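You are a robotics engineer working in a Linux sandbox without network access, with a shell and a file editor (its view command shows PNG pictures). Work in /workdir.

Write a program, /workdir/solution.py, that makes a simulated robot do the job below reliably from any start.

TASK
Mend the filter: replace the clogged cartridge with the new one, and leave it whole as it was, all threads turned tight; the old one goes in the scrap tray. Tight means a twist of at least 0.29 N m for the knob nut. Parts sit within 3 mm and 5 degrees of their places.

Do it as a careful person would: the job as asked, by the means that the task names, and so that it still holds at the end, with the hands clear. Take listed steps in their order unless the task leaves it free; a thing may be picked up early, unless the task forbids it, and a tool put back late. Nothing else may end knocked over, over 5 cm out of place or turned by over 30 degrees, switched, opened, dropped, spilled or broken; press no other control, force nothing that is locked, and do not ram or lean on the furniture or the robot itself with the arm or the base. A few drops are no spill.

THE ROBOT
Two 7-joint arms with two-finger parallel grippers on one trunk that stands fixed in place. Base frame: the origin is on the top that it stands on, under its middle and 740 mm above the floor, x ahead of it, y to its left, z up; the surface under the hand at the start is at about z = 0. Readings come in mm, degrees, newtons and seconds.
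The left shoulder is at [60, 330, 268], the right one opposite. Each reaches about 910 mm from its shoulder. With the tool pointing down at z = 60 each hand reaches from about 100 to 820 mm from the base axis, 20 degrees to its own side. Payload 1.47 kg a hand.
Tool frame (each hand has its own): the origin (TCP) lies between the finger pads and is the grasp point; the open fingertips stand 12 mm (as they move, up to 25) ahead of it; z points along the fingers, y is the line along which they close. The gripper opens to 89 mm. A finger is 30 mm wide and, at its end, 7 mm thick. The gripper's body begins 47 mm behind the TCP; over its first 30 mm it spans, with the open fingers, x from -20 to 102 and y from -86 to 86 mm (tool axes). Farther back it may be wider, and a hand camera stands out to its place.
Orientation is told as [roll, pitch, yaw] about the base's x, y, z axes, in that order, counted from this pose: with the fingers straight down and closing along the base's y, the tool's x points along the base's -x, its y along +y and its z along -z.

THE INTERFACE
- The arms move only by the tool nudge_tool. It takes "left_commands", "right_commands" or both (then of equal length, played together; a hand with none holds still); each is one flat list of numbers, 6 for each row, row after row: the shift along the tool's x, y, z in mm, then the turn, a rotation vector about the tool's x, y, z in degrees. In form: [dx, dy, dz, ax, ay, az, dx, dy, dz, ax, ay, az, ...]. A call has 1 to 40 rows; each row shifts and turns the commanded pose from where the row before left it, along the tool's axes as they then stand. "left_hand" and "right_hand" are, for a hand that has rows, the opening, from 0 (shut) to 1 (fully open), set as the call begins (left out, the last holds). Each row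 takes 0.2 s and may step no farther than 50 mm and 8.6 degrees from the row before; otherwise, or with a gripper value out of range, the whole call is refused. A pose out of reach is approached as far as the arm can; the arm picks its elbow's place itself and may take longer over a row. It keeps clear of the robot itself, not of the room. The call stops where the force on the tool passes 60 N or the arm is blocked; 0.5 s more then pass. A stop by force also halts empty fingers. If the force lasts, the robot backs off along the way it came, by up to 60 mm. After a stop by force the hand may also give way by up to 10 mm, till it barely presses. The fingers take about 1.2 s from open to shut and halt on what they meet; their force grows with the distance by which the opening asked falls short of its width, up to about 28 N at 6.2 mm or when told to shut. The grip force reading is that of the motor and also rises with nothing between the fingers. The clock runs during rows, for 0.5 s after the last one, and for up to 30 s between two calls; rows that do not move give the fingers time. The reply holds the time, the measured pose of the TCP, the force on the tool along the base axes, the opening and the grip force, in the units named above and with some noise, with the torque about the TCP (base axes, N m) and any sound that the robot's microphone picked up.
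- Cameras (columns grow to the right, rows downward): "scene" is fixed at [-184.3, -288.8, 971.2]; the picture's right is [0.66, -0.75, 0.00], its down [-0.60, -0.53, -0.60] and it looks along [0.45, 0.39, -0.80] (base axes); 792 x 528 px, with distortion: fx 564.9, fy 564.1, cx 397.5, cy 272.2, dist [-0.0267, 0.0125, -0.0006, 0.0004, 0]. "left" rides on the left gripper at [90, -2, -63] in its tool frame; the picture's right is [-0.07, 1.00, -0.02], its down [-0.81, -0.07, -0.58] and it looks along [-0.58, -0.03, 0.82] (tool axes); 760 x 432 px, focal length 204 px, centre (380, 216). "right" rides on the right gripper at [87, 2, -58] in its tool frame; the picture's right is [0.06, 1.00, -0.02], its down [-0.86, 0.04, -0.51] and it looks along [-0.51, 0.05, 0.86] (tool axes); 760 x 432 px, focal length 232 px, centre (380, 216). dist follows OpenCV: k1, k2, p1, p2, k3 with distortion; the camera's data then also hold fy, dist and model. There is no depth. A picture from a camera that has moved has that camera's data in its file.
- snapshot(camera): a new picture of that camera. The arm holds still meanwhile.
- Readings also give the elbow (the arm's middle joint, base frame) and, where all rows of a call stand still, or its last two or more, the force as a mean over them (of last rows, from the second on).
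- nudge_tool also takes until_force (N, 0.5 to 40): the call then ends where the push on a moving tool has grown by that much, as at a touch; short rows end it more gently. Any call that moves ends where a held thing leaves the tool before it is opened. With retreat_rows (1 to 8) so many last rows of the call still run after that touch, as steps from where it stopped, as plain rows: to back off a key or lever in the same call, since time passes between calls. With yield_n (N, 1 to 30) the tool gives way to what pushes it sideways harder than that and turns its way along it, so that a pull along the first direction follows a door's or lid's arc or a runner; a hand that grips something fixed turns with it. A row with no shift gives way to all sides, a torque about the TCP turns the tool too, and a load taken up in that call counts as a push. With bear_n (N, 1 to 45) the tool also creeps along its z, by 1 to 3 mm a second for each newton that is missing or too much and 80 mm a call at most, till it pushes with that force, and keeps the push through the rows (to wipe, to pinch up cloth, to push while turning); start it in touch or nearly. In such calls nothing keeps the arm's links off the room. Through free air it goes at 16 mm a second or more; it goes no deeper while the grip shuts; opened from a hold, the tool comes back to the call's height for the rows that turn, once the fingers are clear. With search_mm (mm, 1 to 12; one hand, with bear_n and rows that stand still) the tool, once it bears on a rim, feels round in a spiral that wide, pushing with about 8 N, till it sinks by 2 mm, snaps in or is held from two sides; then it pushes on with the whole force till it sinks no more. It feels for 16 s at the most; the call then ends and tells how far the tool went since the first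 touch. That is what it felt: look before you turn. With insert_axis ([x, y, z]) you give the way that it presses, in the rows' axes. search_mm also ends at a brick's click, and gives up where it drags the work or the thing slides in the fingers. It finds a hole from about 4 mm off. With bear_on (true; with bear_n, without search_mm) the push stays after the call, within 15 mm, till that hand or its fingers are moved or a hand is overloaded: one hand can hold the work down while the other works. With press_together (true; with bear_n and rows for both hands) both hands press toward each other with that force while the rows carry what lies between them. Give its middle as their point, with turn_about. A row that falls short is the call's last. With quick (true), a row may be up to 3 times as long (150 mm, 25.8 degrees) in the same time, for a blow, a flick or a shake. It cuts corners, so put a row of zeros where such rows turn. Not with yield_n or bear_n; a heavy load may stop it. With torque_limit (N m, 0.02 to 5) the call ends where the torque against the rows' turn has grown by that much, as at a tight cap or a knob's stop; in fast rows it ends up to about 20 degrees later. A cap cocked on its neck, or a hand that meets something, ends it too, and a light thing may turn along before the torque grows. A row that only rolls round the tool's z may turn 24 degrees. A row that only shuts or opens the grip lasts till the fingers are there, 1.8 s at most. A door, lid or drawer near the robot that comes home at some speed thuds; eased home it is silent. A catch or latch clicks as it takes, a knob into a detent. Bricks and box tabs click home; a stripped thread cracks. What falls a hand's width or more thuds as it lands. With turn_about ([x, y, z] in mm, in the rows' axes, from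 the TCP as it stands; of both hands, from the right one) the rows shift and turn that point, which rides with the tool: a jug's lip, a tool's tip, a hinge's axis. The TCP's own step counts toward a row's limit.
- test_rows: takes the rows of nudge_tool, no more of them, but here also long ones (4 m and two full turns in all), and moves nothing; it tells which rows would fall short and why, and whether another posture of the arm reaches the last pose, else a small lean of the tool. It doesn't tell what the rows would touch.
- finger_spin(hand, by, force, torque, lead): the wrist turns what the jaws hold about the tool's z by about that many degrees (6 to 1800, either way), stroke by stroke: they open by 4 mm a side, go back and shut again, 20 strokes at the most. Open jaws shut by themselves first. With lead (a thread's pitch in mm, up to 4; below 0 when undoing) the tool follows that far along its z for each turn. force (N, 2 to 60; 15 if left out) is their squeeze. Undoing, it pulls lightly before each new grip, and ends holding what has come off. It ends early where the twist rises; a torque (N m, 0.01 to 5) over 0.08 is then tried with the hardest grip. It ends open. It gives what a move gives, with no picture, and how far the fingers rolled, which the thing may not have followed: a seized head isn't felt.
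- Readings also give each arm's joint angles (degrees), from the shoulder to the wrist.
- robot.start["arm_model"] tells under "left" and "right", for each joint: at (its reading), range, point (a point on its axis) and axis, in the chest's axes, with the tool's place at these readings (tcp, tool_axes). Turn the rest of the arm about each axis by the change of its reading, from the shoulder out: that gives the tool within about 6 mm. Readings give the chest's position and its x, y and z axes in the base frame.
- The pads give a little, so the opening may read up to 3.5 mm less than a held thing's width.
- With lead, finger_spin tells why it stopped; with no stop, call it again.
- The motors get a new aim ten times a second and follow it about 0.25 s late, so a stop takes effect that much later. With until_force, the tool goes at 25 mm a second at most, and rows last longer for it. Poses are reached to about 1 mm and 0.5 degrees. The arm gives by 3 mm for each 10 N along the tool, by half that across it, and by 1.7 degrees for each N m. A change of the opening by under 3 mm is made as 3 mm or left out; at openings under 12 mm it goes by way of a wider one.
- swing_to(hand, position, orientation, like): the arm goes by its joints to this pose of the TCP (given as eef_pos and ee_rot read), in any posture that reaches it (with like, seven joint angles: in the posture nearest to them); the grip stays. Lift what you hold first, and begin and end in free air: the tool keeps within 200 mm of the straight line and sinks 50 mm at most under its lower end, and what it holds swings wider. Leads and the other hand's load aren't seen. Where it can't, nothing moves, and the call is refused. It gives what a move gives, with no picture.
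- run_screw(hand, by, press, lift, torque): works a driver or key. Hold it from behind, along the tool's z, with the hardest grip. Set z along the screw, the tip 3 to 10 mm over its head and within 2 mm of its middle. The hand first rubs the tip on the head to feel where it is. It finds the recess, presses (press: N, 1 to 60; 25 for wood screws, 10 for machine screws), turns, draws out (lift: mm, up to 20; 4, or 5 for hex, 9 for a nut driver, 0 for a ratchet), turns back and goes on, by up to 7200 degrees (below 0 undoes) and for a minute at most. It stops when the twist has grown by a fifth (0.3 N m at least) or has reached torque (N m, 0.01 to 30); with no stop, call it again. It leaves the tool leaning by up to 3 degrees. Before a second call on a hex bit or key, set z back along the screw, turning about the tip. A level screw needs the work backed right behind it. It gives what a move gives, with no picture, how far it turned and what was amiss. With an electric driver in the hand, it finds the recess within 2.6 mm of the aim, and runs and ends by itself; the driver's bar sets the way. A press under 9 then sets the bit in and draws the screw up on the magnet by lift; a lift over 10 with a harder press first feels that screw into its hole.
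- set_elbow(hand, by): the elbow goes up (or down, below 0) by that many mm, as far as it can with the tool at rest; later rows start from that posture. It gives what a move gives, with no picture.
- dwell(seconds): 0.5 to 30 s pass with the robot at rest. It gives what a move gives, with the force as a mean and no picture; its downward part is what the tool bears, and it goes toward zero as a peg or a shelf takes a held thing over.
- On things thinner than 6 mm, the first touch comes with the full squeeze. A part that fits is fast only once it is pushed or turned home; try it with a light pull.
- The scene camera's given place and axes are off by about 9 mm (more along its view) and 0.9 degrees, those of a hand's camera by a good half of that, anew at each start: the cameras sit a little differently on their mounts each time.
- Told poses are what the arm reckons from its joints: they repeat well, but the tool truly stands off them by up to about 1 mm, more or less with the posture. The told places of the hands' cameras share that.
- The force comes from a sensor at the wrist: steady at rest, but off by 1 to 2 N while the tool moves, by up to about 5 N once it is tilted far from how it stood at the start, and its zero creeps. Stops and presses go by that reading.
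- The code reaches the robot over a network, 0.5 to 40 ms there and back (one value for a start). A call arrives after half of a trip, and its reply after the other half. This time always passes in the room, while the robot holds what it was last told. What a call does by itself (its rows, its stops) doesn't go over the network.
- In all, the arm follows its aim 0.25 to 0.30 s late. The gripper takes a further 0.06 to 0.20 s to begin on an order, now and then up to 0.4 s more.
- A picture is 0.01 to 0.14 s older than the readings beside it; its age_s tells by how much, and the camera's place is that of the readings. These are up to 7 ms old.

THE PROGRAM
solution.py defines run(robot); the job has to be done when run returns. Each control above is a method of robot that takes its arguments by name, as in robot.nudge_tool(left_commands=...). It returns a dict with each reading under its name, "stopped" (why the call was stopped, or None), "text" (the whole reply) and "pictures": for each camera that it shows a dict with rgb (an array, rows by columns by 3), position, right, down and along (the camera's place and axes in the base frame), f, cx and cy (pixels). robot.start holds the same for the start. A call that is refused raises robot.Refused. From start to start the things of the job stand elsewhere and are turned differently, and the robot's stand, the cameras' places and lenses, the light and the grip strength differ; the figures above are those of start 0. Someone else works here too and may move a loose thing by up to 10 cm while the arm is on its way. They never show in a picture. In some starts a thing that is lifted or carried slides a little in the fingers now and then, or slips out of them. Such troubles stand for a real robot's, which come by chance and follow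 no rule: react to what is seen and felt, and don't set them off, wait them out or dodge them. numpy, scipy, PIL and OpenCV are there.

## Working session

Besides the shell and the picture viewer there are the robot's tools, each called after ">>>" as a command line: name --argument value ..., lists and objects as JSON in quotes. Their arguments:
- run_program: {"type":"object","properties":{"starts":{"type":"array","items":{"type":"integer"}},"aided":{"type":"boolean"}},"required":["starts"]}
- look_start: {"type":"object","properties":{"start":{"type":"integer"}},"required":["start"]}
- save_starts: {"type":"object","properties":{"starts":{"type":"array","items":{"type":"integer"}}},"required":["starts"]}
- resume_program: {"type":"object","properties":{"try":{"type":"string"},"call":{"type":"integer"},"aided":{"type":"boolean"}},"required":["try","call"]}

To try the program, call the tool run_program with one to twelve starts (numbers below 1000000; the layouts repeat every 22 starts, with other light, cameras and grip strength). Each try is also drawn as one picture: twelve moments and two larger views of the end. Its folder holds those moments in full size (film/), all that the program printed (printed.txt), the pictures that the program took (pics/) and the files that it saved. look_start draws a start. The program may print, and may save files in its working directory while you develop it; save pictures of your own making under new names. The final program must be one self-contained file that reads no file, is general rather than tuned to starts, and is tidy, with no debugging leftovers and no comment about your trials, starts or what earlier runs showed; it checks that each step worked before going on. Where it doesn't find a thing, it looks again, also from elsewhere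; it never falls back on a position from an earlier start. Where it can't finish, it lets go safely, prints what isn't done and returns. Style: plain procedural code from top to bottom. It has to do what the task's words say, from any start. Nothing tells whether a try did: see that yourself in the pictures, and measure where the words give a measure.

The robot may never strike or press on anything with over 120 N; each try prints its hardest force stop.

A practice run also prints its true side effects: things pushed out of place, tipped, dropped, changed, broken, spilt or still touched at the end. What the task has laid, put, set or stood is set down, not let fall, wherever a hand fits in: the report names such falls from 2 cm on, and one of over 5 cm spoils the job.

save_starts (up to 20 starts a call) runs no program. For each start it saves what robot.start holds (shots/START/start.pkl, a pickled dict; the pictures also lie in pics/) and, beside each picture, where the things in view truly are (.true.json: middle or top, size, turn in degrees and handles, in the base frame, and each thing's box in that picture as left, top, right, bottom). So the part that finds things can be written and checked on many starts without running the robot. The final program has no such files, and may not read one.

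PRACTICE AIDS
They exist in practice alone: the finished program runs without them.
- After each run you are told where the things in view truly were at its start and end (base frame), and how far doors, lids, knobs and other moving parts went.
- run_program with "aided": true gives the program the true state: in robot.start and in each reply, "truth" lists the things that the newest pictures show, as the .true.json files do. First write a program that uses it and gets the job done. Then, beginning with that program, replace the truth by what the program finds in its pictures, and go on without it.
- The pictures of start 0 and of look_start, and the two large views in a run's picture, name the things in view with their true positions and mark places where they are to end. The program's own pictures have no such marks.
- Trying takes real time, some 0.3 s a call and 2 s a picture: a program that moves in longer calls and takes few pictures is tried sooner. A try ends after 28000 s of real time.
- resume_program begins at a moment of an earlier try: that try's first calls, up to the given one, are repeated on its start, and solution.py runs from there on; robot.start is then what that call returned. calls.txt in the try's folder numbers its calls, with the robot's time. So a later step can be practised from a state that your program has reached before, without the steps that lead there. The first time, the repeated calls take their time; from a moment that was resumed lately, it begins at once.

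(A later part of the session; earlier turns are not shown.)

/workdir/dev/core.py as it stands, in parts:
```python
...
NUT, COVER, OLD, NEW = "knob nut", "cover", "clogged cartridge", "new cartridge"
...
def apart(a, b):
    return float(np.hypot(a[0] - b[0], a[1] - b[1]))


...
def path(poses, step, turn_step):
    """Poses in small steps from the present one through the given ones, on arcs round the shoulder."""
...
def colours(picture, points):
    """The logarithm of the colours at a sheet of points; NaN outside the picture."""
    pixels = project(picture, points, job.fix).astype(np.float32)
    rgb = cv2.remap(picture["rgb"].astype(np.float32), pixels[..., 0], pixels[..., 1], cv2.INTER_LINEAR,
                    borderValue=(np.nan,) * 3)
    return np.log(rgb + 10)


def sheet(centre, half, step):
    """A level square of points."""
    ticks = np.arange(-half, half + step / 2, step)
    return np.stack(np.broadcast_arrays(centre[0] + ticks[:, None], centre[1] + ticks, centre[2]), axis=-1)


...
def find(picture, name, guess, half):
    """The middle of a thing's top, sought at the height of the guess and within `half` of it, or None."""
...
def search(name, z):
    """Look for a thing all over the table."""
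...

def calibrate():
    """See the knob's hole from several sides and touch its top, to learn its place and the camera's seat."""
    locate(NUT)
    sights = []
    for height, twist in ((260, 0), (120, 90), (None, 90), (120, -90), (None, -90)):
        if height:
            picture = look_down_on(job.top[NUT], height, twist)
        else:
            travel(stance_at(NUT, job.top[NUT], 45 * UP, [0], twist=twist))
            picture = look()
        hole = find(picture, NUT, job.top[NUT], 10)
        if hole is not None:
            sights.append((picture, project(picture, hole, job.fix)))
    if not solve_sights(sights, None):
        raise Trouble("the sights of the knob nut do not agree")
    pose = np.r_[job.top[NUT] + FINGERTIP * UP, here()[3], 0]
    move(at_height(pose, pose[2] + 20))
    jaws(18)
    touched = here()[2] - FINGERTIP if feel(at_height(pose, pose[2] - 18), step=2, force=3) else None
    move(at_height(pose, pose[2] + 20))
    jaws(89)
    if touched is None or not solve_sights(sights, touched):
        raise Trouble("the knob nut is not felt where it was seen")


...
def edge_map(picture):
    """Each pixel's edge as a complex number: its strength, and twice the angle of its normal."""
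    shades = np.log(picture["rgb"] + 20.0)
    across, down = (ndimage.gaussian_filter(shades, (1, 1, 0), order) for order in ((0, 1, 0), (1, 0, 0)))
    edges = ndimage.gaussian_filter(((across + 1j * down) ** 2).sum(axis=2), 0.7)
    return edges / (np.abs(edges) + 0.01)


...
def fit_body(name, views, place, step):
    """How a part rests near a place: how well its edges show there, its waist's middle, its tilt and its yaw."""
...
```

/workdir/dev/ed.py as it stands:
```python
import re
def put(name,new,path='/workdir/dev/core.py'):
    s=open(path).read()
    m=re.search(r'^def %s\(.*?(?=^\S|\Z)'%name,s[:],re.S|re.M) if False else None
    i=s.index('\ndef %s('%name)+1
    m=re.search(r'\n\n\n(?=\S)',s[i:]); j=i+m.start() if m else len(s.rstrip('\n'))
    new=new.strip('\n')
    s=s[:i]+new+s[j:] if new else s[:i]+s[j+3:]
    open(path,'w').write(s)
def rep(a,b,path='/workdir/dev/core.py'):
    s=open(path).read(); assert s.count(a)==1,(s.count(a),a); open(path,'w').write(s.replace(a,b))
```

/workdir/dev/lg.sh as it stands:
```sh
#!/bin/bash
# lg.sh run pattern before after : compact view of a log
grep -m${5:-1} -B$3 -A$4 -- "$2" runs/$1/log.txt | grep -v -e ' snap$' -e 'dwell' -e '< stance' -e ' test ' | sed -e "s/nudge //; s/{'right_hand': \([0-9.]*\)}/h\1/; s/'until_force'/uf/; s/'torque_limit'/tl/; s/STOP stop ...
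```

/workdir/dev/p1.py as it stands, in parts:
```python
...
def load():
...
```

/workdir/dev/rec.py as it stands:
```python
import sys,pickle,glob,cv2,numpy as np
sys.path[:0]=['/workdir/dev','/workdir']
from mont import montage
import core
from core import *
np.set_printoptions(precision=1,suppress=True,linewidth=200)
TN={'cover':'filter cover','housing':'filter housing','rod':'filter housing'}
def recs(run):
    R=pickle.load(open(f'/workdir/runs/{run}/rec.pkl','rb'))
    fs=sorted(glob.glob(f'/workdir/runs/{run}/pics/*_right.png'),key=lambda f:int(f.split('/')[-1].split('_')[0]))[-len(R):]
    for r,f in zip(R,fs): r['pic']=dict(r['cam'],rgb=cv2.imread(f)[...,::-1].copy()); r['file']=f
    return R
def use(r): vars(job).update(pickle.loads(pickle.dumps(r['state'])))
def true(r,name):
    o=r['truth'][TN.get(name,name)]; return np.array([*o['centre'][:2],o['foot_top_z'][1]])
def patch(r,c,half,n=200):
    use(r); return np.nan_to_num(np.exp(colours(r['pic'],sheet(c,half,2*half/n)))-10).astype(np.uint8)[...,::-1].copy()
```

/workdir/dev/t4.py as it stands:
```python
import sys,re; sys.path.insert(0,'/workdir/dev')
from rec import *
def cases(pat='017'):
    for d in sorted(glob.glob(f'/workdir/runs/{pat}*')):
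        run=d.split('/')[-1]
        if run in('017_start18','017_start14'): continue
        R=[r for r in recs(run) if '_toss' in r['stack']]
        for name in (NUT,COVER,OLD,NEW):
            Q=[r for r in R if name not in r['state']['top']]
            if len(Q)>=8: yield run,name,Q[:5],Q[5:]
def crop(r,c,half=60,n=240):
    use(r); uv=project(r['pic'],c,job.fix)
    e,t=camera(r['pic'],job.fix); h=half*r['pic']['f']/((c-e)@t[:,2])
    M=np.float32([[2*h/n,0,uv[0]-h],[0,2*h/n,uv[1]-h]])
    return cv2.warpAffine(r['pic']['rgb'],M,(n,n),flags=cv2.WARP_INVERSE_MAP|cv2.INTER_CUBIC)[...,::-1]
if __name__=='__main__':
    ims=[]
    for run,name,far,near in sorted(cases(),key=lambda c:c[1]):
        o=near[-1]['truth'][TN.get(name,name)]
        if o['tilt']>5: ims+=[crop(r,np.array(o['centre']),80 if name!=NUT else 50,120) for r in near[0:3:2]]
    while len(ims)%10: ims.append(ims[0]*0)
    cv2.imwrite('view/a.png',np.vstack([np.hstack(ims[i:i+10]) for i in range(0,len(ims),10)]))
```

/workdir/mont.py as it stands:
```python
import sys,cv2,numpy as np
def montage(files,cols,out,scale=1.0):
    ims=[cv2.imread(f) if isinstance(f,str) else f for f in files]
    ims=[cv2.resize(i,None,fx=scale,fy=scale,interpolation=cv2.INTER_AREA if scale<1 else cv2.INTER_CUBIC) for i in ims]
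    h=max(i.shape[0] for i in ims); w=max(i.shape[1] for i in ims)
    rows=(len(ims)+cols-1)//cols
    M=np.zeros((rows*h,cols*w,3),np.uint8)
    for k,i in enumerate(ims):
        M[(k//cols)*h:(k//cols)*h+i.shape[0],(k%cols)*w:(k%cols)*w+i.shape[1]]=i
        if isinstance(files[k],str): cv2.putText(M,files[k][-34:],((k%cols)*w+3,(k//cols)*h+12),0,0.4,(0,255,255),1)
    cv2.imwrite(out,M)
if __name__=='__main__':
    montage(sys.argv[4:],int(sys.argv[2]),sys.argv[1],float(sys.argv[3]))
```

```bash
cd /workdir && cat > dev/sum.sh <<'E'
#!/bin/bash
# sum.sh run from to
grep -e INJECT -e '< find_fallen' -e '< turning_grip' -e '< grip_fallen' -e '^! \(remove\|fit_\|scrap\|measure\|recover\)' -e 'MOVED' -e 'left the tool' -e 'REFUSED' -e 'passed its limit' -B1 runs/$1/log.txt | grep -e INJECT -e '< fit_body' -e '< turning_grip' -e '< grip_fallen' -e '^! \(remove\|fit_\|scrap\|measure\|recover\)' -e MOVED -e 'passed its limit  ' | sed -e 's/ cartridge//g; s/knob //g; s/< turning_grip .* ->/ grip/; s/< grip_fallen .* -> //; s/< fit_body 2 0\./\nfit /; s/\.[0-9]//g; s/  MOVED \([a-z ]*\)\[.*-> / {\1/; s/ seen at.*/}/' | cut -c1-90 | tr '\n' ' ' | sed 's/ fit /\nfit /g; s/  */ /g' | sed -n "${2:-1},${3:-14}p" | cut -c1-200; echo
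E
for s in 22 23; do echo == $s; dev/sum.sh 020_start$s 1 14; done
```

```text
== 22
! remove_nut Trouble('the nut slipped out of the fingers') 
fit 59 [404 77 5 180 0] grip [413 75 21 -10 -30 1 90] True {nut [364 9 20] 79 tilt 90} 
fit 51 [358 10 18 90 168] grip [349 12 35 168 -30 1 0] True ! recover Trouble('the nut slipped out of the fingers') {nut [421 33 11] -169 tilt 180} 
fit 61 [420 33 5 180 0] grip [429 35 21 15 -30 1 90] True 
fit 54 [360 15 18 90 174] grip [351 16 35 174 -30 1 0] True 
fit 64 [361 12 16 0 0] INJECT clogged ! scrap_old Trouble('the clogged slipped out of the fingers') INJECT nut ! fit_nut Trouble('the nut slipped out of the fingers') 
fit 60 [330 63 5 180 0] grip [335 70 21 55 -30 1 90] {nut [331 63 11] 119 tilt 180} True 
fit 45 [360 121 18 90 54] grip [360 121 37 54 0 1 90] True 
fit 46 [358 121 18 90 60] grip [358 121 37 60 0 1 90] True 
fit 49 [359 120 18 90 54] grip [359 120 37 54 0 1 90] True 
fit 44 [360 120 18 90 60] grip [360 120 37 60 0 1 90] True ! recover Trouble('the nut cannot be stood up') 
fit 48 [360 117 18 90 54] grip [360 117 37 54 0 1 90] True ! recover Trouble('the nut slipped out of the fingers') 
fit 60 [458 309 5 180 0] grip [459 302 23 -76 -20 1 180] False 
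fit 60 [460 309 5 180 0] grip [461 302 23 -77 -20 1 180] False 

== 23
 {nut [213 128 151] -81 tilt 0} {nut [213 128 151] 16 tilt 0} {filter housing [207 128 73] -65 tilt 0} {filter cover [208 128 101] -69 tilt 0} {clogged [208 128 63] -69 tilt 0} INJECT nut ! remove_nut
fit 38 [278 108 18 90 204] grip [278 108 37 204 0 1 90] {filter cover [206 127 105] -73 tilt 0} False {filter cover [206 127 115] -50 tilt 3} {filter cover [192 119 126] -42 tilt 38} 
fit 42 [268 133 18 90 198] grip [268 133 37 198 0 1 90] {clogged [209 129 65] -69 tilt 4} {clogged [207 128 63] -69 tilt 0} {filter housing [211 129 76] -65 tilt 3} {filter cover [201 122 129] -44 til
fit 40 [271 124 18 90 204] grip [271 124 37 204 0 1 90] {filter cover [188 120 130] -46 tilt 27} {filter cover [186 120 132] -44 tilt 28} {filter cover [191 120 126] -48 tilt 39} {filter cover [190 12
fit 43 [271 121 22 90 198] grip [271 121 41 198 0 1 90] {clogged [207 127 65] -72 tilt 3} {filter cover [189 121 128] -41 tilt 40} {clogged [206 128 65] -73 tilt 5} {filter cover [190 117 126] -47 til
fit 41 [276 106 18 90 204] grip [276 106 37 204 0 1 90] {filter cover [189 119 126] -53 tilt 39} {filter cover [186 122 128] -58 tilt 36} False {filter cover [188 123 126] -62 tilt 38} {filter cover [
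fit 44 [263 132 18 90 198] grip [263 132 37 198 0 1 90] {clogged [207 125 65] -73 tilt 3} {clogged [205 125 63] -72 tilt 0} {filter cover [193 120 130] -48 tilt 38} {clogged [207 125 65] -72 tilt 4} {
fit 37 [248 149 18 90 24] grip [254 151 36 24 -20 1 90] {filter housing [198 126 73] -66 tilt 0} {filter cover [182 120 126] -52 tilt 39} {clogged [198 127 63] -71 tilt 0} False 
fit 38 [244 145 18 90 24] grip [250 147 36 24 -20 1 90] {filter housing [196 124 73] -67 tilt 0} {filter cover [180 117 126] -50 tilt 39} {clogged [196 124 63] -71 tilt 0} False 
fit 56 [200 -6 16 0 0] ! remove_cover Trouble('the cover cannot be measured from above') 
fit 39 [195 124 37 180 0] grip [197 126 44 43 -30 1 95] {filter cover [177 110 135] -35 tilt 16} {filter cover [176 108 140] -30 tilt 7} {filter housing [191 122 76] -67 tilt 4} {filter cover [169 103
fit 36 [200 124 37 180 0] grip [202 126 44 42 -30 1 95] {filter cover [173 103 148] -27 tilt 29} {filter cover [177 106 140] -25 tilt 1} {filter cover [172 101 148] -27 tilt 34} {filter housing [192 1
fit 39 [200 124 37 180 0] grip [202 126 44 42 -30 1 95] {filter cover [189 104 141] 25 tilt 7} {filter cover [187 101 139] 25 tilt 7} {filter cover [186 109 126] 4 tilt 38} {filter cover [175 103 149]
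fit 38 [196 122 37 180 0] grip [198 124 44 43 -30 1 95] {filter cover [179 107 134] 4 tilt 16} {filter cover [180 107 142] 5 tilt 7} {filter cover [178 105 139] 5 tilt 1} {filter cover [183 109 128] -
```

```bash
cd /workdir && for s in 27:1:4 28:1:5 29:7:14 31:1:10 33:1:8; do IFS=: read a b c <<<$s; echo == $a; dev/sum.sh 020_start$a $b $c; done
```

```text
== 27
INJECT nut ! remove_nut Trouble('the nut slipped out of the fingers') 
fit 47 [133 308 16 38 162] grip [148 302 25 162 60 1 38] ! recover Trouble('the hand did not get where it should') 
fit 44 [135 315 16 38 168] grip [151 311 25 168 60 1 38] ! recover Trouble('the hand did not get where it should') 
fit 42 [135 322 16 38 168] ! recover Trouble('the hand cannot get at the fallen nut') 

== 28
INJECT nut ! remove_nut Trouble('the nut slipped out of the fingers') 
fit 38 [177 -327 21 90 0] grip [183 -327 39 0 -20 1 90] False 
fit 44 [177 -332 21 90 0] grip [183 -332 39 0 -20 1 90] False 
fit 44 [177 -327 21 90 6] grip [183 -326 39 6 -20 1 90] False 
fit 45 [172 -297 21 90 6] grip [178 -296 39 6 -20 1 90] {scrap tray [253 -337 11] -87 tilt 0} False 

== 29
fit 42 [418 -84 20 90 96] grip [417 -75 36 96 -30 1 0] True 
fit 67 [419 -89 17 0 0] INJECT nut ! fit_nut Trouble('the nut slipped out of the fingers') 
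fit 45 [534 2 20 90 12] grip [534 2 39 12 0 1 90] {leaflet [607 141 131] -75 tilt 0} {leaflet [624 147 131] -73 tilt 0} False 
fit 41 [574 4 20 90 192] grip [574 4 39 372 0 -1 90] {leaflet [645 163 131] -79 tilt 0} {leaflet [648 165 132] -80 tilt 0} {leaflet [668 173 138] -83 tilt 4} {leaflet [671 175 137] -84 tilt 4} False {
fit 39 [584 36 20 90 180] grip [577 36 38 180 -20 1 90] False 
fit 44 [584 51 20 90 180] grip [577 51 38 180 -20 1 90] False 
fit 38 [586 49 20 90 180] grip [579 49 38 180 -20 1 90] False ! recover Trouble('the nut cannot be stood up') 
fit 38 [588 46 20 90 180] grip [581 46 38 180 -20 1 90] {leaflet [680 173 131] -89 tilt 0} {leaflet [680 178 131] -89 tilt 0} False 

== 31
INJECT nut ! remove_nut Trouble('the nut slipped out of the fingers') ! recover Trouble('the hand did not get where it should') 
fit 69 [144 272 1 180 0] grip [151 266 18 -37 -30 1 90] True ! recover Trouble('the nut slipped out of the fingers') {nut [191 231 8] 8 tilt 35} 
fit 67 [192 233 13 38 72] grip [190 227 31 72 20 1 0] True 
fit 67 [165 182 12 0 0] ! fit_cover Trouble('the cover slipped out of the fingers') 
fit 72 [464 -107 21 0 0] INJECT nut ! fit_nut Trouble('the nut slipped out of the fingers') 
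fit 39 [296 100 18 90 12] grip [296 100 37 12 0 1 90] #416 t546 nudge [296 107 118] rot[2 0 -168] F[0 3 -2] Tz-02 o58 STOP stopped in row 4 ( ! recover Trouble('the hand was stopped in row 4 (right ha
fit 37 [282 98 22 90 192] grip [282 98 41 192 0 1 90] #442 t578 nudge [283 105 119] rot[-3 -1 11] F[0 0 0] Tz-05 o65 STOP stopped in row 1 (r ! recover Trouble('the hand was stopped in row 1 (right ha
fit 37 [298 46 14 90 282] grip [296 52 32 282 20 1 90] #467 t618 nudge [299 51 118] rot[1 20 102] F[-3 -0 1] Tz04 o81 STOP stopped in row 4 (r ! recover Trouble('the hand was stopped in row 4 (right h
fit 67 [55 170 1 180 0] grip [63 165 18 -29 -30 1 90] True {nut [206 208 15] 165 tilt 90} 
fit 55 [206 212 14 90 78] grip [206 212 33 78 0 1 90] True {nut [213 204 15] 147 tilt 90} 

== 33
INJECT clogged {scrap tray [215 -253 13] -105 tilt 0} ! scrap_old Trouble('the clogged slipped out of the fingers') 
fit 64 [240 -266 26 90 252] grip [240 -266 36 432 0 1 90] {clogged [237 -264 24] -21 tilt 90} {scrap tray [212 -252 13] -105 tilt 0} False 
fit 63 [238 -264 26 90 252] grip [238 -264 36 432 0 1 90] {scrap tray [207 -247 13] -108 tilt 0} True {scrap tray [233 -242 13] -119 tilt 0} ! recover Trouble('the clogged slipped out of the fingers')
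fit 67 [252 -269 26 90 246] grip [252 -269 36 426 0 1 90] {scrap tray [225 -243 13] -114 tilt 0} True {scrap tray [224 -243 183] -114 tilt 0} {scrap tray [418 -142 182] -157 tilt 1} {nut [373 -79 8] -
fit 59 [420 -176 22 90 24] grip [425 -174 31 24 -30 1 0] {scrap tray [415 -139 13] -156 tilt 0} True {scrap tray [414 -139 226] -156 tilt 0} {scrap tray [425 -142 252] -83 tilt 90} {scrap tray [426 -1
fit 52 [230 -41 22 90 18] grip [230 -41 32 18 0 1 90] False 
fit 50 [232 -43 22 90 18] grip [232 -43 32 18 0 1 90] False 
fit 53 [232 -43 22 90 18] grip [232 -43 32 18 0 1 90] False ! recover Trouble('the clogged cannot be stood up') 
```

```bash
cd /workdir && W=150 dev/lg.sh 020_start23 '> unscrew' 4 50 | cut -c1-140; grep -m2 -B5 'turning_grip knob nut .360' runs/020_start22/log.txt | tail -6 | cut -c1-170
```

```text
< height_of nut [213.0 128.7 157.6] 3 -> 157.69  TRUE [213.0 128.0 158.0] 
#48 t61 [213.2 128.4 162.5] rot[-0.1 -0.1 146.8] F[-0.1 0.2 0.2] Tz0.02 o40.8 h0.0
< grip nut [0.0] -> None  top [213.0 128.7 157.7] TRUE [213.0 128.0 158.0] 
> remove_nut
> unscrew
< stroke_range -> [-120.0 120.0] 
#51 t64 [214.8 128.3 163.1] rot[0.0 0.3 11.2] F[3.1 0.2 -0.7] Tz-0.01 o40.8  IN [1.7 0.1 16.1]  yaw -81.0
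#52 t65 [214.7 128.4 163.1] rot[-0.1 0.2 11.5] F[2.4 0.0 0.0] Tz0.02 o40.8 {uf: 3} IN [1.7 -0.0 16.1]  yaw -81.0 STOP 3 force
#53 t66 [213.2 128.6 163.2] rot[0.3 0.0 11.4] F[-0.1 -0.1 0.0] Tz0.01 o52.8 h0.6
#54 t69 [213.2 128.6 163.3] rot[-0.2 0.0 131.4] F[-0.2 -0.2 0.0] Tz0.00 o52.8 
#55 t71 [213.4 129.0 163.4] rot[-0.2 0.0 131.3] F[-0.2 -0.1 0.4] Tz0.01 o40.8 h0.0 IN [0.5 1.0 16.4]  yaw -81.0
#56 t73 [214.7 128.2 164.0] rot[-0.1 0.1 11.6] F[3.7 1.2 -0.6] Tz0.00 o40.8  IN [1.7 0.2 16.0]  yaw 159.0
#57 t75 [214.7 128.2 164.0] rot[-0.2 0.1 11.8] F[2.2 -0.4 0.1] Tz0.01 o40.8 {uf: 3} IN [1.7 0.2 16.0]  yaw 159.0 STOP 4 force
#58 t76 [212.6 128.5 163.9] rot[0.3 -0.1 11.8] F[-0.3 -0.3 0.1] Tz0.00 o52.8 h0.6
#59 t79 [213.0 128.8 164.0] rot[-0.2 0.0 131.3] F[-0.3 -0.5 -0.1] Tz0.00 o52.8 
#60 t80 [213.3 128.8 163.9] rot[-0.2 0.0 131.2] F[-0.2 -0.1 0.2] Tz0.00 o40.8 h0.0 IN [0.4 0.8 15.9]  yaw 159.0
#61 t83 [214.6 128.3 164.5] rot[-0.1 0.1 11.9] F[3.9 1.4 -1.7] Tz-0.02 o40.8  IN [1.6 0.1 15.5]  yaw 39.0
#62 t84 [214.6 128.3 164.5] rot[-0.2 0.0 12.1] F[2.9 -0.1 0.2] Tz0.02 o40.8 {uf: 3} IN [1.6 0.1 15.5]  yaw 39.0 STOP 4 force
#63 t86 [213.2 128.7 164.8] rot[0.0 0.0 11.8] F[-0.2 -0.1 0.0] Tz0.00 o52.8 h0.6
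#64 t88 [212.4 128.6 165.0] rot[0.0 0.0 131.5] F[-0.2 -0.2 0.0] Tz0.00 o52.8 
#65 t90 [213.1 128.8 165.3] rot[0.0 -0.1 131.5] F[-0.1 -0.7 2.4] Tz-0.01 o40.8 h0.0 IN [0.6 0.6 16.3]  yaw 39.0
#66 t92 [214.6 128.3 165.8] rot[-0.1 0.3 11.6] F[3.6 1.2 -0.4] Tz0.00 o40.8  IN [1.5 0.1 16.8]  yaw -82.0
#67 t94 [214.6 128.3 165.8] rot[-0.2 0.3 11.7] F[2.2 0.1 0.0] Tz0.01 o40.8 {uf: 3} IN [1.5 0.1 16.8]  yaw -81.0 STOP 6 force
#68 t95 [212.7 128.4 166.0] rot[0.2 -0.4 11.7] F[-0.3 -0.2 0.0] Tz0.01 o52.8 h0.6
#69 t98 [212.8 128.5 166.3] rot[-0.3 0.0 131.3] F[-0.1 -0.4 0.0] Tz0.01 o52.8 
#70 t99 [213.5 128.4 166.4] rot[-0.3 0.0 131.3] F[-0.1 0.1 0.3] Tz0.00 o40.8 h0.0 IN [-0.0 0.7 17.4]  yaw -81.0
#71 t102 [214.3 128.4 167.0] rot[-0.1 0.2 11.6] F[2.4 1.3 -0.5] Tz0.02 o40.8  IN [1.3 -0.1 17.0]  yaw 159.0
#72 t103 [214.2 128.4 167.0] rot[-0.2 0.1 11.7] F[2.4 -0.1 -0.3] Tz0.03 o40.8 {uf: 3} IN [1.2 -0.1 17.0]  yaw 159.0 STOP 3 force
#73 t104 [213.3 128.2 167.0] rot[0.2 0.0 11.7] F[0.0 -0.1 0.0] Tz-0.01 o52.8 h0.6
#74 t107 [213.2 128.6 166.7] rot[-0.1 -0.1 131.4] F[0.1 -0.2 -0.2] Tz0.00 o52.8 
#75 t109 [213.4 128.5 167.3] rot[-0.3 -0.2 131.4] F[-0.2 -0.2 0.3] Tz0.00 o40.8 h0.0 IN [0.2 0.7 17.3]  yaw 159.0
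#76 t112 [214.3 128.3 167.9] rot[-0.1 0.2 11.8] F[2.3 1.3 -0.3] Tz-0.01 o40.8  IN [1.3 0.0 16.9]  yaw 39.0
#77 t113 [214.3 128.3 167.9] rot[-0.2 0.2 12.0] F[2.3 0.0 -0.4] Tz0.02 o40.8 {uf: 3} IN [1.3 0.0 16.9]  yaw 39.0 STOP 3 force
#78 t114 [213.3 128.4 168.1] rot[0.3 0.0 11.5] F[-0.2 -0.1 0.1] Tz0.00 o52.8 h0.6
#79 t116 [212.8 128.2 168.1] rot[-0.2 -0.1 131.3] F[-0.2 0.0 -0.2] Tz0.01 o52.8 
#80 t118 [213.4 128.5 168.2] rot[-0.2 -0.1 131.4] F[-0.2 0.1 0.3] Tz0.00 o40.8 h0.0 IN [0.1 0.7 17.2]  yaw 39.0
#81 t121 [213.6 128.6 169.3] rot[0.2 -0.5 11.9] F[2.5 -0.4 0.0] Tz0.00 o40.8  IN [0.9 -0.5 17.3] tilt 1 yaw -81.0
#82 t123 [213.4 128.2 170.5] rot[0.2 -0.5 11.9] F[0.8 -0.6 0.2] Tz0.00 o40.8 {uf: 3} IN [1.6 0.0 16.5] tilt 1 yaw -81.0 STOP 6 force
MOVED nut [212.0 128.0 154.0] -81.0 -> [213.0 128.0 151.0] -81.0  seen at #83
#83 t124 [213.1 128.3 170.4] rot[0.3 0.0 11.9] F[-0.2 -0.1 0.1] Tz0.00 o52.8 h0.6
#84 t127 [213.6 128.7 171.0] rot[-0.1 0.0 131.0] F[0.0 -0.1 0.3] Tz0.00 o52.8 
#85 t129 [213.1 128.5 170.7] rot[-0.1 0.0 131.2] F[-0.3 -0.3 0.3] Tz-0.01 o40.8 h0.0 IN [0.3 0.4 19.7]  yaw -81.0
#86 t131 [213.7 128.2 171.7] rot[0.1 -0.5 12.0] F[2.2 -0.7 0.0] Tz0.00 o40.8  IN [0.9 -0.1 18.7] tilt 1 yaw 159.0
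#87 t133 [213.3 128.4 172.8] rot[0.1 -0.5 11.9] F[2.3 -0.4 -0.7] Tz0.01 o40.8 {uf: 3} IN [1.5 -0.2 19.8] tilt 1 yaw 159.0 STOP 4 force
#88 t134 [212.9 128.6 172.8] rot[0.2 0.0 11.9] F[-0.2 -0.2 0.0] Tz0.00 o53.2 h0.6
#89 t137 [212.8 128.0 172.6] rot[0.0 0.0 131.1] F[-0.2 -0.1 0.0] Tz0.00 o53.2 
#90 t138 [212.9 128.5 173.1] rot[-0.1 0.0 131.2] F[-0.1 0.0 0.2] Tz0.01 o40.8 h0.0 IN [0.4 0.3 22.1]  yaw 151.0
#91 t141 [214.0 128.2 174.0] rot[0.2 -0.1 11.8] F[2.4 0.1 -0.6] Tz0.00 o40.8  IN [1.1 -0.1 22.0] tilt 1 yaw 31.0
#92 t143 [213.5 128.2 175.4] rot[0.2 -0.2 11.8] F[0.9 -0.2 0.1] Tz0.00 o40.8 {uf: 3} IN [1.6 0.0 21.4] tilt 1 yaw 31.0 STOP 6 force
MOVED nut [212.0 128.0 154.0] 31.0 -> [213.0 128.0 151.0] 16.0  seen at #93
#93 t144 [213.1 128.3 175.2] rot[0.2 -0.2 11.8] F[-0.2 -0.1 0.1] Tz0.01 o52.8 h0.6
#94 t147 [213.0 128.6 175.3] rot[-0.3 -0.1 131.1] F[-0.3 -0.3 0.0] Tz0.02 o52.8 
#95 t149 [213.2 128.7 175.4] rot[-0.3 -0.1 131.3] F[-0.2 0.0 0.1] Tz0.01 o40.8 h0.0 IN [0.4 0.7 24.4]  yaw 16.0
MOVED filter housing [213.0 128.0 73.0] -94.0 -> [207.0 128.0 73.0] -65.0  seen at #96
MOVED filter cover [213.0 128.0 101.0] -94.0 -> [208.0 128.0 101.0] -69.0  seen at #96
  #485 test  row 11 (row 11: the arm is stretched; short by 17.0 mm and 0.0 degrees; no clear posture reaches the 
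  #486 test  row 6, 11 (row 6: the arm is stretched; short by 5.0 mm and 7.0 degrees; no clear posture reaches the
< stance [360.1 121.5 18.7] [0.0 0.0 19.0] [-30.0 -35.0] knob nut -> None 
< stance [360.1 121.5 18.7] [0.0 0.0 19.0] [60.0] knob nut -> None 
< stance [360.1 121.5 18.7] [0.0 0.0 19.0] [0.0 20.0 -20.0 40.0 -30.0 60.0 -35.0] knob nut -> [360.1 121.5 37.7 54.0 0.0] 
< turning_grip knob nut [360.1 121.5 18.7] 90 54 -> [360.1 121.5 37.7 54.0 0.0 1.0 90.0] 
```

```bash
cd /workdir && W=130 dev/lg.sh 015_start6 '! unscrew' 14 0; grep 'nudge' runs/020_start23/log.txt | grep -B1 -A3 'INHAND' | awk '$7+0>200' | grep -v 'o8[0-9]' | sed -n '4,9p' | cut -c1-110;  W=130 dev/lg.sh 020_start23 '#96 t' 0 6
python3 - <<'E'
import re,glob
for f in sorted(glob.glob('/workdir/runs/019*/log.txt')+glob.glob('/workdir/runs/020*/log.txt')):
    s=open(f).read(); s=s[s.index('> unscrew'):]; s=s[:s.find('> set_down')]
    z=None; out=[]; z0=None; lat=0
    for l in s.split('\n'):
        m=re.search(r'nudge \[\S+ \S+ (\S+)\].* F\[(\S+) (\S+) (\S+)\]',l)
        if m:
            if 'until' in l: out.append('%.1f'%(float(m[1])-z))
            z=float(m[1]); z0=z0 or z; lat=max(lat,(float(m[2])**2+float(m[3])**2)**.5)
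    print(f.split('/')[-2][9:],len(out),' '.join(out[-4:]),'lat %.1f'%lat,end=' | ')
E
```

```text
#80 t119 [302.1 -113.1 166.4] rot[0.2 0.1 101.4] F[-0.2 0.4 0.1] Tz-0.01 o54.4 
#81 t121 [301.9 -113.4 166.6] rot[0.3 0.2 101.7] F[-3.5 0.7 1.0] Tz-0.02 o41.8 h0.0 IN [-1.4 -0.5 17.6]  yaw -167.0
#82 t124 [300.6 -112.2 167.4] rot[0.1 0.2 -17.9] F[-7.0 2.0 2.7] Tz-0.03 o41.8  IN [-1.3 0.6 17.4]  yaw 74.0
#83 t125 [300.6 -112.2 167.4] rot[0.1 0.2 -17.5] F[-3.0 1.3 1.6] Tz-0.02 o41.8 {uf: 3} IN [-1.3 0.6 17.4]  yaw 74.0 STOP 2 force
#84 t126 [302.3 -113.8 167.1] rot[0.1 0.2 -18.0] F[-0.2 0.6 0.4] Tz0.00 o54.4 h0.61
#85 t129 [302.3 -113.4 167.8] rot[-0.2 0.3 101.6] F[-0.3 0.4 0.0] Tz0.00 o54.4 
#86 t131 [301.8 -113.7 167.6] rot[0.0 0.3 101.7] F[-3.6 0.8 1.0] Tz0.01 o41.8 h0.0 IN [-0.7 -0.3 17.6]  yaw 74.0
#87 t134 [300.8 -112.5 168.1] rot[0.1 0.1 -17.8] F[-4.6 5.1 -0.5] Tz0.00 o41.8  IN [-1.3 -0.1 18.1]  yaw -45.0
#88 t136 [303.7 -112.4 175.5] rot[0.1 0.1 -17.6] F[0.2 -0.2 5.5] Tz0.01 o41.8 {uf: 3} IN [-1.5 -0.2 17.5]  yaw -45.0 STOP 11 the f
MOVED nut [305.0 -113.0 158.0] -45.0 -> [525.0 -139.0 16.0] 76.0 tilt 92 seen at #89
#89 t138 [303.8 -112.5 175.5] rot[0.1 0.1 -17.5] F[-0.3 0.7 0.3] Tz0.00 o54.4 h0.61 | heard: thud
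MOVED nut [525.0 -139.0 16.0] 76.0 -> [509.0 -201.0 16.0] -107.0 tilt 90 seen at #90
#90 t140 [302.7 -113.3 172.8] rot[0.2 0.2 100.9] F[-0.1 0.6 0.3] Tz0.00 o54.4 
#91 t142 [302.8 -113.2 172.8] rot[0.1 0.2 101.0] F[-0.1 0.7 0.2] Tz0.00 o0.0 h0.0 IN [125.0 -185.9 156.9] tilt 90 yaw -107.0
! unscrew Trouble('the nut slipped out of the fingers')
#96 t152 [211.5 128.1 175.8] rot[-0.1 0.1 10.4] F[-2.4 0.4 0.1] Tz-0.92 o40.8  IN [4.4 0.8 24.8]  yaw 47.0
#97 t153 [211.9 128.3 176.0] rot[-0.1 0.2 11.1] F[-1.9 -0.7 0.2] Tz0.00 o40.8 {uf: 3} IN [3.8 0.5 24.0]  yaw 48.0 STOP 5 force
#98 t154 [212.9 128.1 176.1] rot[-0.1 0.2 11.6] F[-0.2 -0.1 0.0] Tz0.01 o52.8 h0.6
#99 t157 [212.8 128.4 175.4] rot[-0.2 0.0 131.4] F[-0.3 0.0 0.2] Tz0.00 o52.8 
#100 t159 [209.8 126.8 176.5] rot[0.4 0.2 132.1] F[-5.9 -7.6 5.4] Tz0.01 o40.8 h0.0 IN [-2.2 0.4 25.5]  yaw 47.0
#101 t162 [208.0 128.2 176.8] rot[-0.1 0.7 11.6] F[-7.7 -3.5 2.8] Tz-0.01 o40.8  IN [-1.4 0.6 24.8] tilt 1 yaw -74.0
#102 t163 [206.8 127.5 176.5] rot[-0.2 1.0 11.8] F[-3.0 -2.0 0.6] Tz0.00 o40.8 {uf: 3} IN [-1.7 0.3 24.5] tilt 1 yaw -73.0 STOP 5 
1 7 0.0 0.1 0.1 5.5 lat 5.0 | 10 8 0.0 0.0 0.0 5.4 lat 1.2 | 14 10 0.0 0.0 0.1 4.7 lat 3.5 | 16 11 0.0 0.0 0.0 5.3 lat 3.7 | 18 9 0.0 -0.1 0.0 4.6 lat 2.5 | 19 11 0.0 0.0 0.0 5.4 lat 3.7 | 2 9 0.0 0.0 0.0 5.2 lat 4.0 | 3 6 0.0 0.0 0.0 4.8 lat 2.8 | 4 9 0.0 0.0 0.0 5.3 lat 3.5 | 6 9 0.0 0.0 0.0 5.9 lat 3.3 | 8 6 0.0 0.0 0.0 5.5 lat 4.0 | 9 9 0.0 0.0 0.0 4.9 lat 2.4 | 22 8 0.0 0.0 0.0 4.7 lat 3.3 | 23 12 1.4 0.2 -0.3 5.4 lat 9.6 | 24 9 0.0 0.0 0.0 6.0 lat 3.3 | 25 6 0.0 0.0 0.0 4.8 lat 4.4 | 26 9 0.0 0.0 0.0 4.2 lat 3.8 | 27 9 0.0 0.0 0.0 5.1 lat 4.8 | 28 9 0.0 0.0 0.0 5.2 lat 4.3 | 29 9 0.0 0.0 0.0 4.3 lat 3.3 | 30 6 0.0 0.0 0.0 4.7 lat 2.7 | 31 9 0.0 0.0 0.0 4.4 lat 3.7 | 32 8 0.0 0.0 0.0 4.8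 lat 2.5 | 33 8 0.0 0.0 0.0 5.5 lat 2.8 | 
```

```bash
cd /workdir && W=150 dev/lg.sh 020_start23 'passed its limit' 6 0; grep 'passed its limit' runs/020_start23/log.txt | grep '#' | cut -c1-100; W=150 dev/lg.sh 020_start22 'left the tool' 4 0;  W=150 dev/lg.sh 020_start31 'did not get where' 5 0; W=150 dev/lg.sh 020_start27 'did not get where' 5 0; grep 'left the tool' runs/020_start29/log.txt | tail -5 | cut -c1-150
```

```text
< grip_fallen cover [455.0 -104.9 40.4 384.0 60.0] -> True 
> set_down  -0.55
#1134 t1624 [454.7 -104.5 214.1] rot[-0.2 60.2 -156.5] F[-0.3 -0.2 -0.2] Tz0.01 o71.2  IN [-2.8 -0.6 7.3] tilt 97 yaw -66.0
#1136 t1627 [469.3 -120.5 214.3] rot[0.2 -35.2 162.7] F[0.2 -0.2 -0.4] Tz0.00 o71.2  IN [0.2 2.0 8.8] tilt 3 yaw -85.0
#1137 t1629 [474.7 -121.3 75.0] rot[-5.7 -28.7 165.6] F[-24.4 -3.9 53.2] Tz0.20 o71.2  IN [-1.1 2.1 9.5] tilt 11 yaw -85.0
#1138 t1630 [473.6 -121.9 75.0] rot[-6.3 -28.1 166.0] F[-2.1 -0.7 0.8] Tz-0.06 o71.2  IN [-1.0 2.5 9.4] tilt 12 yaw -84.0 STOP 1 the force on the tool
  #1138 t1630 nudge [473.6 -121.9 75.0] rot[-6.3 -28.1 166.0] F[-2.1 -0.7 0.8] Tz-0.06 o71.2  INHAND
  #1143 t1635 nudge [473.3 -121.6 75.1] rot[-6.4 -28.3 166.3] F[-1.8 -0.3 1.1] Tz-0.03 o71.2  INHAND
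  #1148 t1640 nudge [474.4 -121.4 75.8] rot[-6.4 -28.6 166.2] F[-0.9 -0.6 0.0] Tz-0.01 o71.2  INHAND
  #1153 t1646 nudge [471.9 -122.8 70.9] rot[-5.3 -29.9 165.3] F[-13.7 -6.8 24.9] Tz-0.14 o71.2  INHA
  #1158 t1652 nudge [472.7 -121.0 74.1] rot[-5.6 -29.4 165.6] F[-3.4 -1.2 4.7] Tz0.05 o71.2  INHAND 
  #1163 t1657 nudge [472.5 -120.2 73.5] rot[-6.0 -29.0 166.2] F[-4.2 -0.6 5.4] Tz0.08 o71.2  INHAND 
  #1168 t1663 nudge [473.2 -121.1 75.7] rot[-5.9 -28.5 166.3] F[-1.8 -0.4 0.7] Tz-0.03 o71.2  INHAND
  #1173 t1668 nudge [473.6 -122.7 74.1] rot[-5.6 -29.1 166.3] F[-3.6 -1.1 5.5] Tz0.06 o71.2  INHAND 
> set_down  -0.47
#89 t147 [163.2 68.3 200.2] rot[-0.1 0.0 15.4] F[0.6 -0.1 -0.3] Tz0.01 o40.8  IN [-1.0 0.5 17.2]  yaw -179.0
#91 t151 [360.5 14.5 200.4] rot[0.0 0.0 -131.4] F[0.2 0.2 -0.1] Tz0.00 o40.4  IN [2.1 0.1 27.4] tilt 9 yaw 41.0
#92 t152 [359.9 15.0 189.9] rot[0.1 0.0 -130.9] F[0.3 0.5 0.1] Tz0.02 o7.6  IN [76.5 -8.2 177.9] tilt 178 yaw -113.0 STOP 1 the held thing left the to
#116 t173 [232.7 219.6 207.0] rot[-0.3 -10.1 -94.4] F[0.3 -0.2 -0.2] Tz-0.01 o88.7 
#119 t174 [198.1 195.7 207.2] rot[0.3 -10.1 -67.1] F[-0.1 -0.2 -0.3] Tz0.02 o88.7  | right hand out of reach, approached as far as the arm can: row 4 
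#120 t175 [198.0 195.9 207.3] rot[0.2 -10.1 -67.2] F[-0.2 -0.1 -0.4] Tz0.02 o88.7  | right hand out of reach, approached as far as the arm can: row 1 
! find_fallen Trouble('the hand did not get where it should')
< turning_grip nut [133.0 308.0 16.2] 38 162 -> [148.6 302.9 25.7 162.0 60.0 1.0 38.0] 
#196 t273 [255.4 270.6 199.8] rot[-0.1 59.9 -17.8] F[-0.9 0.6 0.4] Tz0.04 o60.1 h0.67
#197 t275 [159.1 301.1 86.7] rot[0.6 60.1 -17.5] F[-0.9 0.6 0.3] Tz0.04 o60.1  | right hand out of reach, approached as far as the arm can: row 6 (row
#198 t276 [158.0 301.2 85.4] rot[0.5 60.1 -17.6] F[-0.8 0.6 0.5] Tz0.05 o60.1  | right hand out of reach, approached as far as the arm can: row 1 (row
! grip_fallen Trouble('the hand did not get where it should')
  #852 t1222 nudge [615.4 41.0 81.7] rot[-1.0 60.3 -168.5] F[-3.4 1.8 0.5] Tz-0.05 o63.3  STOP stopped in row 1 (right hand): the held thing left the 
! grip_fallen Trouble('the hand was stopped in row 1 (right hand): the held thing left the tool; the commanded pose is now the measured one')
! turn_over Trouble('the hand was stopped in row 1 (right hand): the held thing left the tool; the commanded pose is now the measured one')
! find_again Trouble('the hand was stopped in row 1 (right hand): the held thing left the tool; the commanded pose is now the measured one')
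! recover Trouble('the hand was stopped in row 1 (right hand): the held thing left the tool; the commanded pose is now the measured one')
```

```bash
cd /workdir && cat > dev/t6.py <<'E'
from rec import *
def groups(pats):
  for pat in pats:
    for d in sorted(glob.glob(f'/workdir/runs/{pat}*')):
        run=d.split('/')[-1]
        R=pickle.load(open(d+'/rec.pkl','rb'))
        fs=sorted(glob.glob(d+'/pics/*_right.png'),key=lambda f:int(f.split('/')[-1].split('_')[0]))[-len(R):]
        if len(fs)<len(R): print('short',run); continue
        for r,f in zip(R,fs): r['file']=f
        byn={r['n']:r for r in R}; cur=[]; out=[]
        for l in open(d+'/log.txt'):
            if l.rstrip().endswith(' snap'):
                r=byn[int(l.split()[0][1:])]
                cur=cur+[r] if 'find_fallen' in r['stack'] and 'sweep' not in r['stack'] else []
            if l.startswith('< fit_body 5') and cur:
                v=np.array(l.split('[')[1].split(']')[0].split(),float)
                name=cur[-1]['state']['lost']; o=cur[-1]['truth'][TN.get(name,name)]
                key=(name,*np.round(v[:2]/25),round(o['tilt']/30))
                if key not in out:
                    out.append(key)
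                    for r in cur: r['pic']=dict(r['cam'],rgb=cv2.imread(r['file'])[...,::-1].copy())
                    yield run,name,cur,v,o,R
                cur=[]
if __name__=='__main__':
    from t4 import crop
    ims=[]
    for run,name,cur,v,o,R in groups(['019_start3','020']):
        use(cur[0]); P=[(r['pic'],edge_map(r['pic'])) for r in cur]; p=v[:3]
        for st in (2,2): b=fit_body(name,P,p,st); p=b[1]
        d=apart(p,o['centre'])
        if b[0]>0.34 and (d>12 or abs(b[2]-o['tilt'])>12 or b[0]<.45) or b[0]<.36 and d<30:
            im=crop(cur[0],p,70,130).copy(); cv2.putText(im,'%s %.2f %d/%d d%d'%(run[9:]+name[0],b[0],b[2],o['tilt'],d),(1,10),0,.33,(0,255,255),1); ims.append(im)
    while len(ims)%10: ims.append(ims[0]*0)
    cv2.imwrite('view/a.png',np.vstack([np.hstack(ims[i:i+10]) for i in range(0,len(ims),10)]))
E
python3 dev/t6.py
```

```text
(no output)
```

View /workdir/view/a.png

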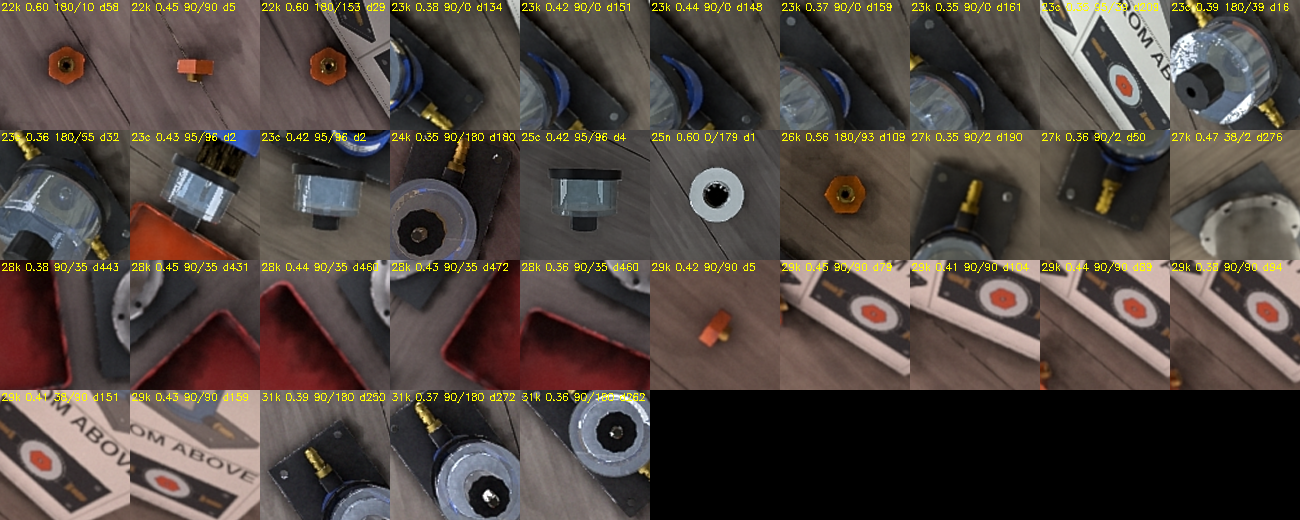

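```bash
cd /workdir && cat > dev/t7.py <<'E'
from t6 import *
from t4 import cases
def chroma(c): return np.stack([c[...,0]-c[...,1],c[...,1]-c[...,2],c[...,0]],-1)
def stats(run,near,o,R,c):
    r0=[r for r in R if 'calibrate' in r['stack']][-1]; use(near[0])
    T=r0['truth']; ref=np.nanmedian(chroma(colours(r0['pic'],sheet(true(r0,NUT),12,2))),axis=(0,1))
    got=np.array([np.nanmedian(chroma(colours(r['pic'],sheet(c,4 if o['tilt']==90 else 13,1))),axis=(0,1)) for r in near])
    s=R[0]; tray=np.nanmedian(chroma(colours(s['pic'],sheet(T['scrap tray']['centre'],40,4))),axis=(0,1))
    tab=np.nanmedian(chroma(colours(s['pic'],sheet([420,-100,0],80,4))),axis=(0,1))
    f=lambda v:'%d,%d,%d'%tuple(v*[100,100,10])
    print(run[:4]+run[9:],o['tilt'],'ref',f(ref),'nut',f(got.min(0)),f(got.max(0)),'tray',f(tray),'tab',f(tab))
seen=set()
for run,name,cur,v,o,R in groups(['019_start3','020']):
    if name!=NUT: continue
    use(cur[0]); P=[(r['pic'],edge_map(r['pic'])) for r in cur]; p=v[:3]
    for st in (2,2): b=fit_body(name,P,p,st); p=b[1]
    if apart(p,o['centre'])<10 and (run,b[2]) not in seen and b[2]: seen.add((run,b[2])); stats(run,cur,o,R,p)
for run,name,far,near in cases():
    if name==NUT:
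        o=near[-1]['truth'][name]; use(near[0]); P=[(r['pic'],edge_map(r['pic'])) for r in near]
        stats(run,near,o,recs(run),fit_body(name,P,np.array(o['centre']),2)[1])
E
python3 dev/t7.py
```

```text
Traceback (most recent call last):
  File "/workdir/dev/t7.py", line 17, in <module>
    if apart(p,o['centre'])<10 and (run,b[2]) not in seen and b[2]: seen.add((run,b[2])); stats(run,cur,o,R,p)
                                                                                          ~~~~~^^^^^^^^^^^^^^^
  File "/workdir/dev/t7.py", line 6, in stats
    T=r0['truth']; ref=np.nanmedian(chroma(colours(r0['pic'],sheet(true(r0,NUT),12,2))),axis=(0,1))
                                                   ~~^^^^^^^
KeyError: 'pic'
```

```bash
cd /workdir && python3 - <<'E'
import sys; sys.path.insert(0,'dev')
from ed import *
rep("    T=r0['truth'];","    for r in (r0,R[0]): r['pic']=dict(r['cam'],rgb=cv2.imread(r['file'])[...,::-1].copy())\n    T=r0['truth'];",'dev/t7.py')
E
python3 dev/t7.py
```

```text
020_22 180 ref 61,29,52 nut 63,45,48 76,92,49 tray 107,11,49 tab 15,1,48
020_22 90 ref 61,29,52 nut 63,32,42 76,73,52 tray 107,11,49 tab 15,1,48
020_24 180 ref 75,28,50 nut 75,37,46 87,84,47 tray 112,-19,45 tab 24,2,44
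020_24 90 ref 75,28,50 nut 84,55,44 93,93,49 tray 112,-19,45 tab 24,2,44
020_26 180 ref 58,85,49 nut 56,91,44 63,152,46 tray 120,34,47 tab 15,17,45
020_26 90 ref 58,85,49 nut 56,77,42 64,153,50 tray 120,34,47 tab 15,17,45
020_29 180 ref 70,29,52 nut 71,40,46 79,64,48 tray 109,35,49 tab 21,9,48
020_29 90 ref 70,29,52 nut 72,41,46 82,71,53 tray 109,35,49 tab 21,9,48
020_30 180 ref 60,101,52 nut 62,117,48 69,172,50 tray 117,35,49 tab 10,12,47
020_30 90 ref 60,101,52 nut 57,77,45 72,215,54 tray 117,35,49 tab 10,12,47
020_31 180 ref 46,63,52 nut 37,34,48 47,74,50 tray 110,-21,48 tab 7,2,47
020_31 35 ref 46,63,52 nut 38,34,51 45,56,53 tray 110,-21,48 tab 7,2,47
020_31 90 ref 46,63,52 nut 44,56,46 48,82,53 tray 110,-21,48 tab 7,2,47
017_1 90 ref 48,46,49 nut 51,61,44 56,106,49 tray 96,0,46 tab 7,8,44
017_12 180 ref 68,69,48 nut 61,63,43 68,117,46 tray 88,48,45 tab 16,1,45
017_13 0 ref 43,74,50 nut 36,43,47 50,128,49 tray 100,19,49 tab -2,13,45
017_15 0 ref 53,36,48 nut 54,36,47 64,94,49 tray 99,-25,46 tab 11,-4,46
017_16 180 ref 61,91,50 nut 54,77,44 62,125,49 tray 119,-27,46 tab 4,8,43
017_17 0 ref 64,51,51 nut 63,51,50 71,92,51 tray 122,45,49 tab 9,27,47
017_19 0 ref 60,52,52 nut 58,47,50 68,96,51 tray 91,38,49 tab 4,3,45
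017_20 180 ref 55,22,52 nut 52,26,46 65,60,47 tray 103,-20,49 tab 5,-4,47
017_21 180 ref 58,56,52 nut 57,57,44 66,110,48 tray 109,-3,47 tab 21,4,46
017_6 35 ref 83,79,51 nut 65,35,49 87,107,52 tray 127,-17,48 tab 15,13,44
```

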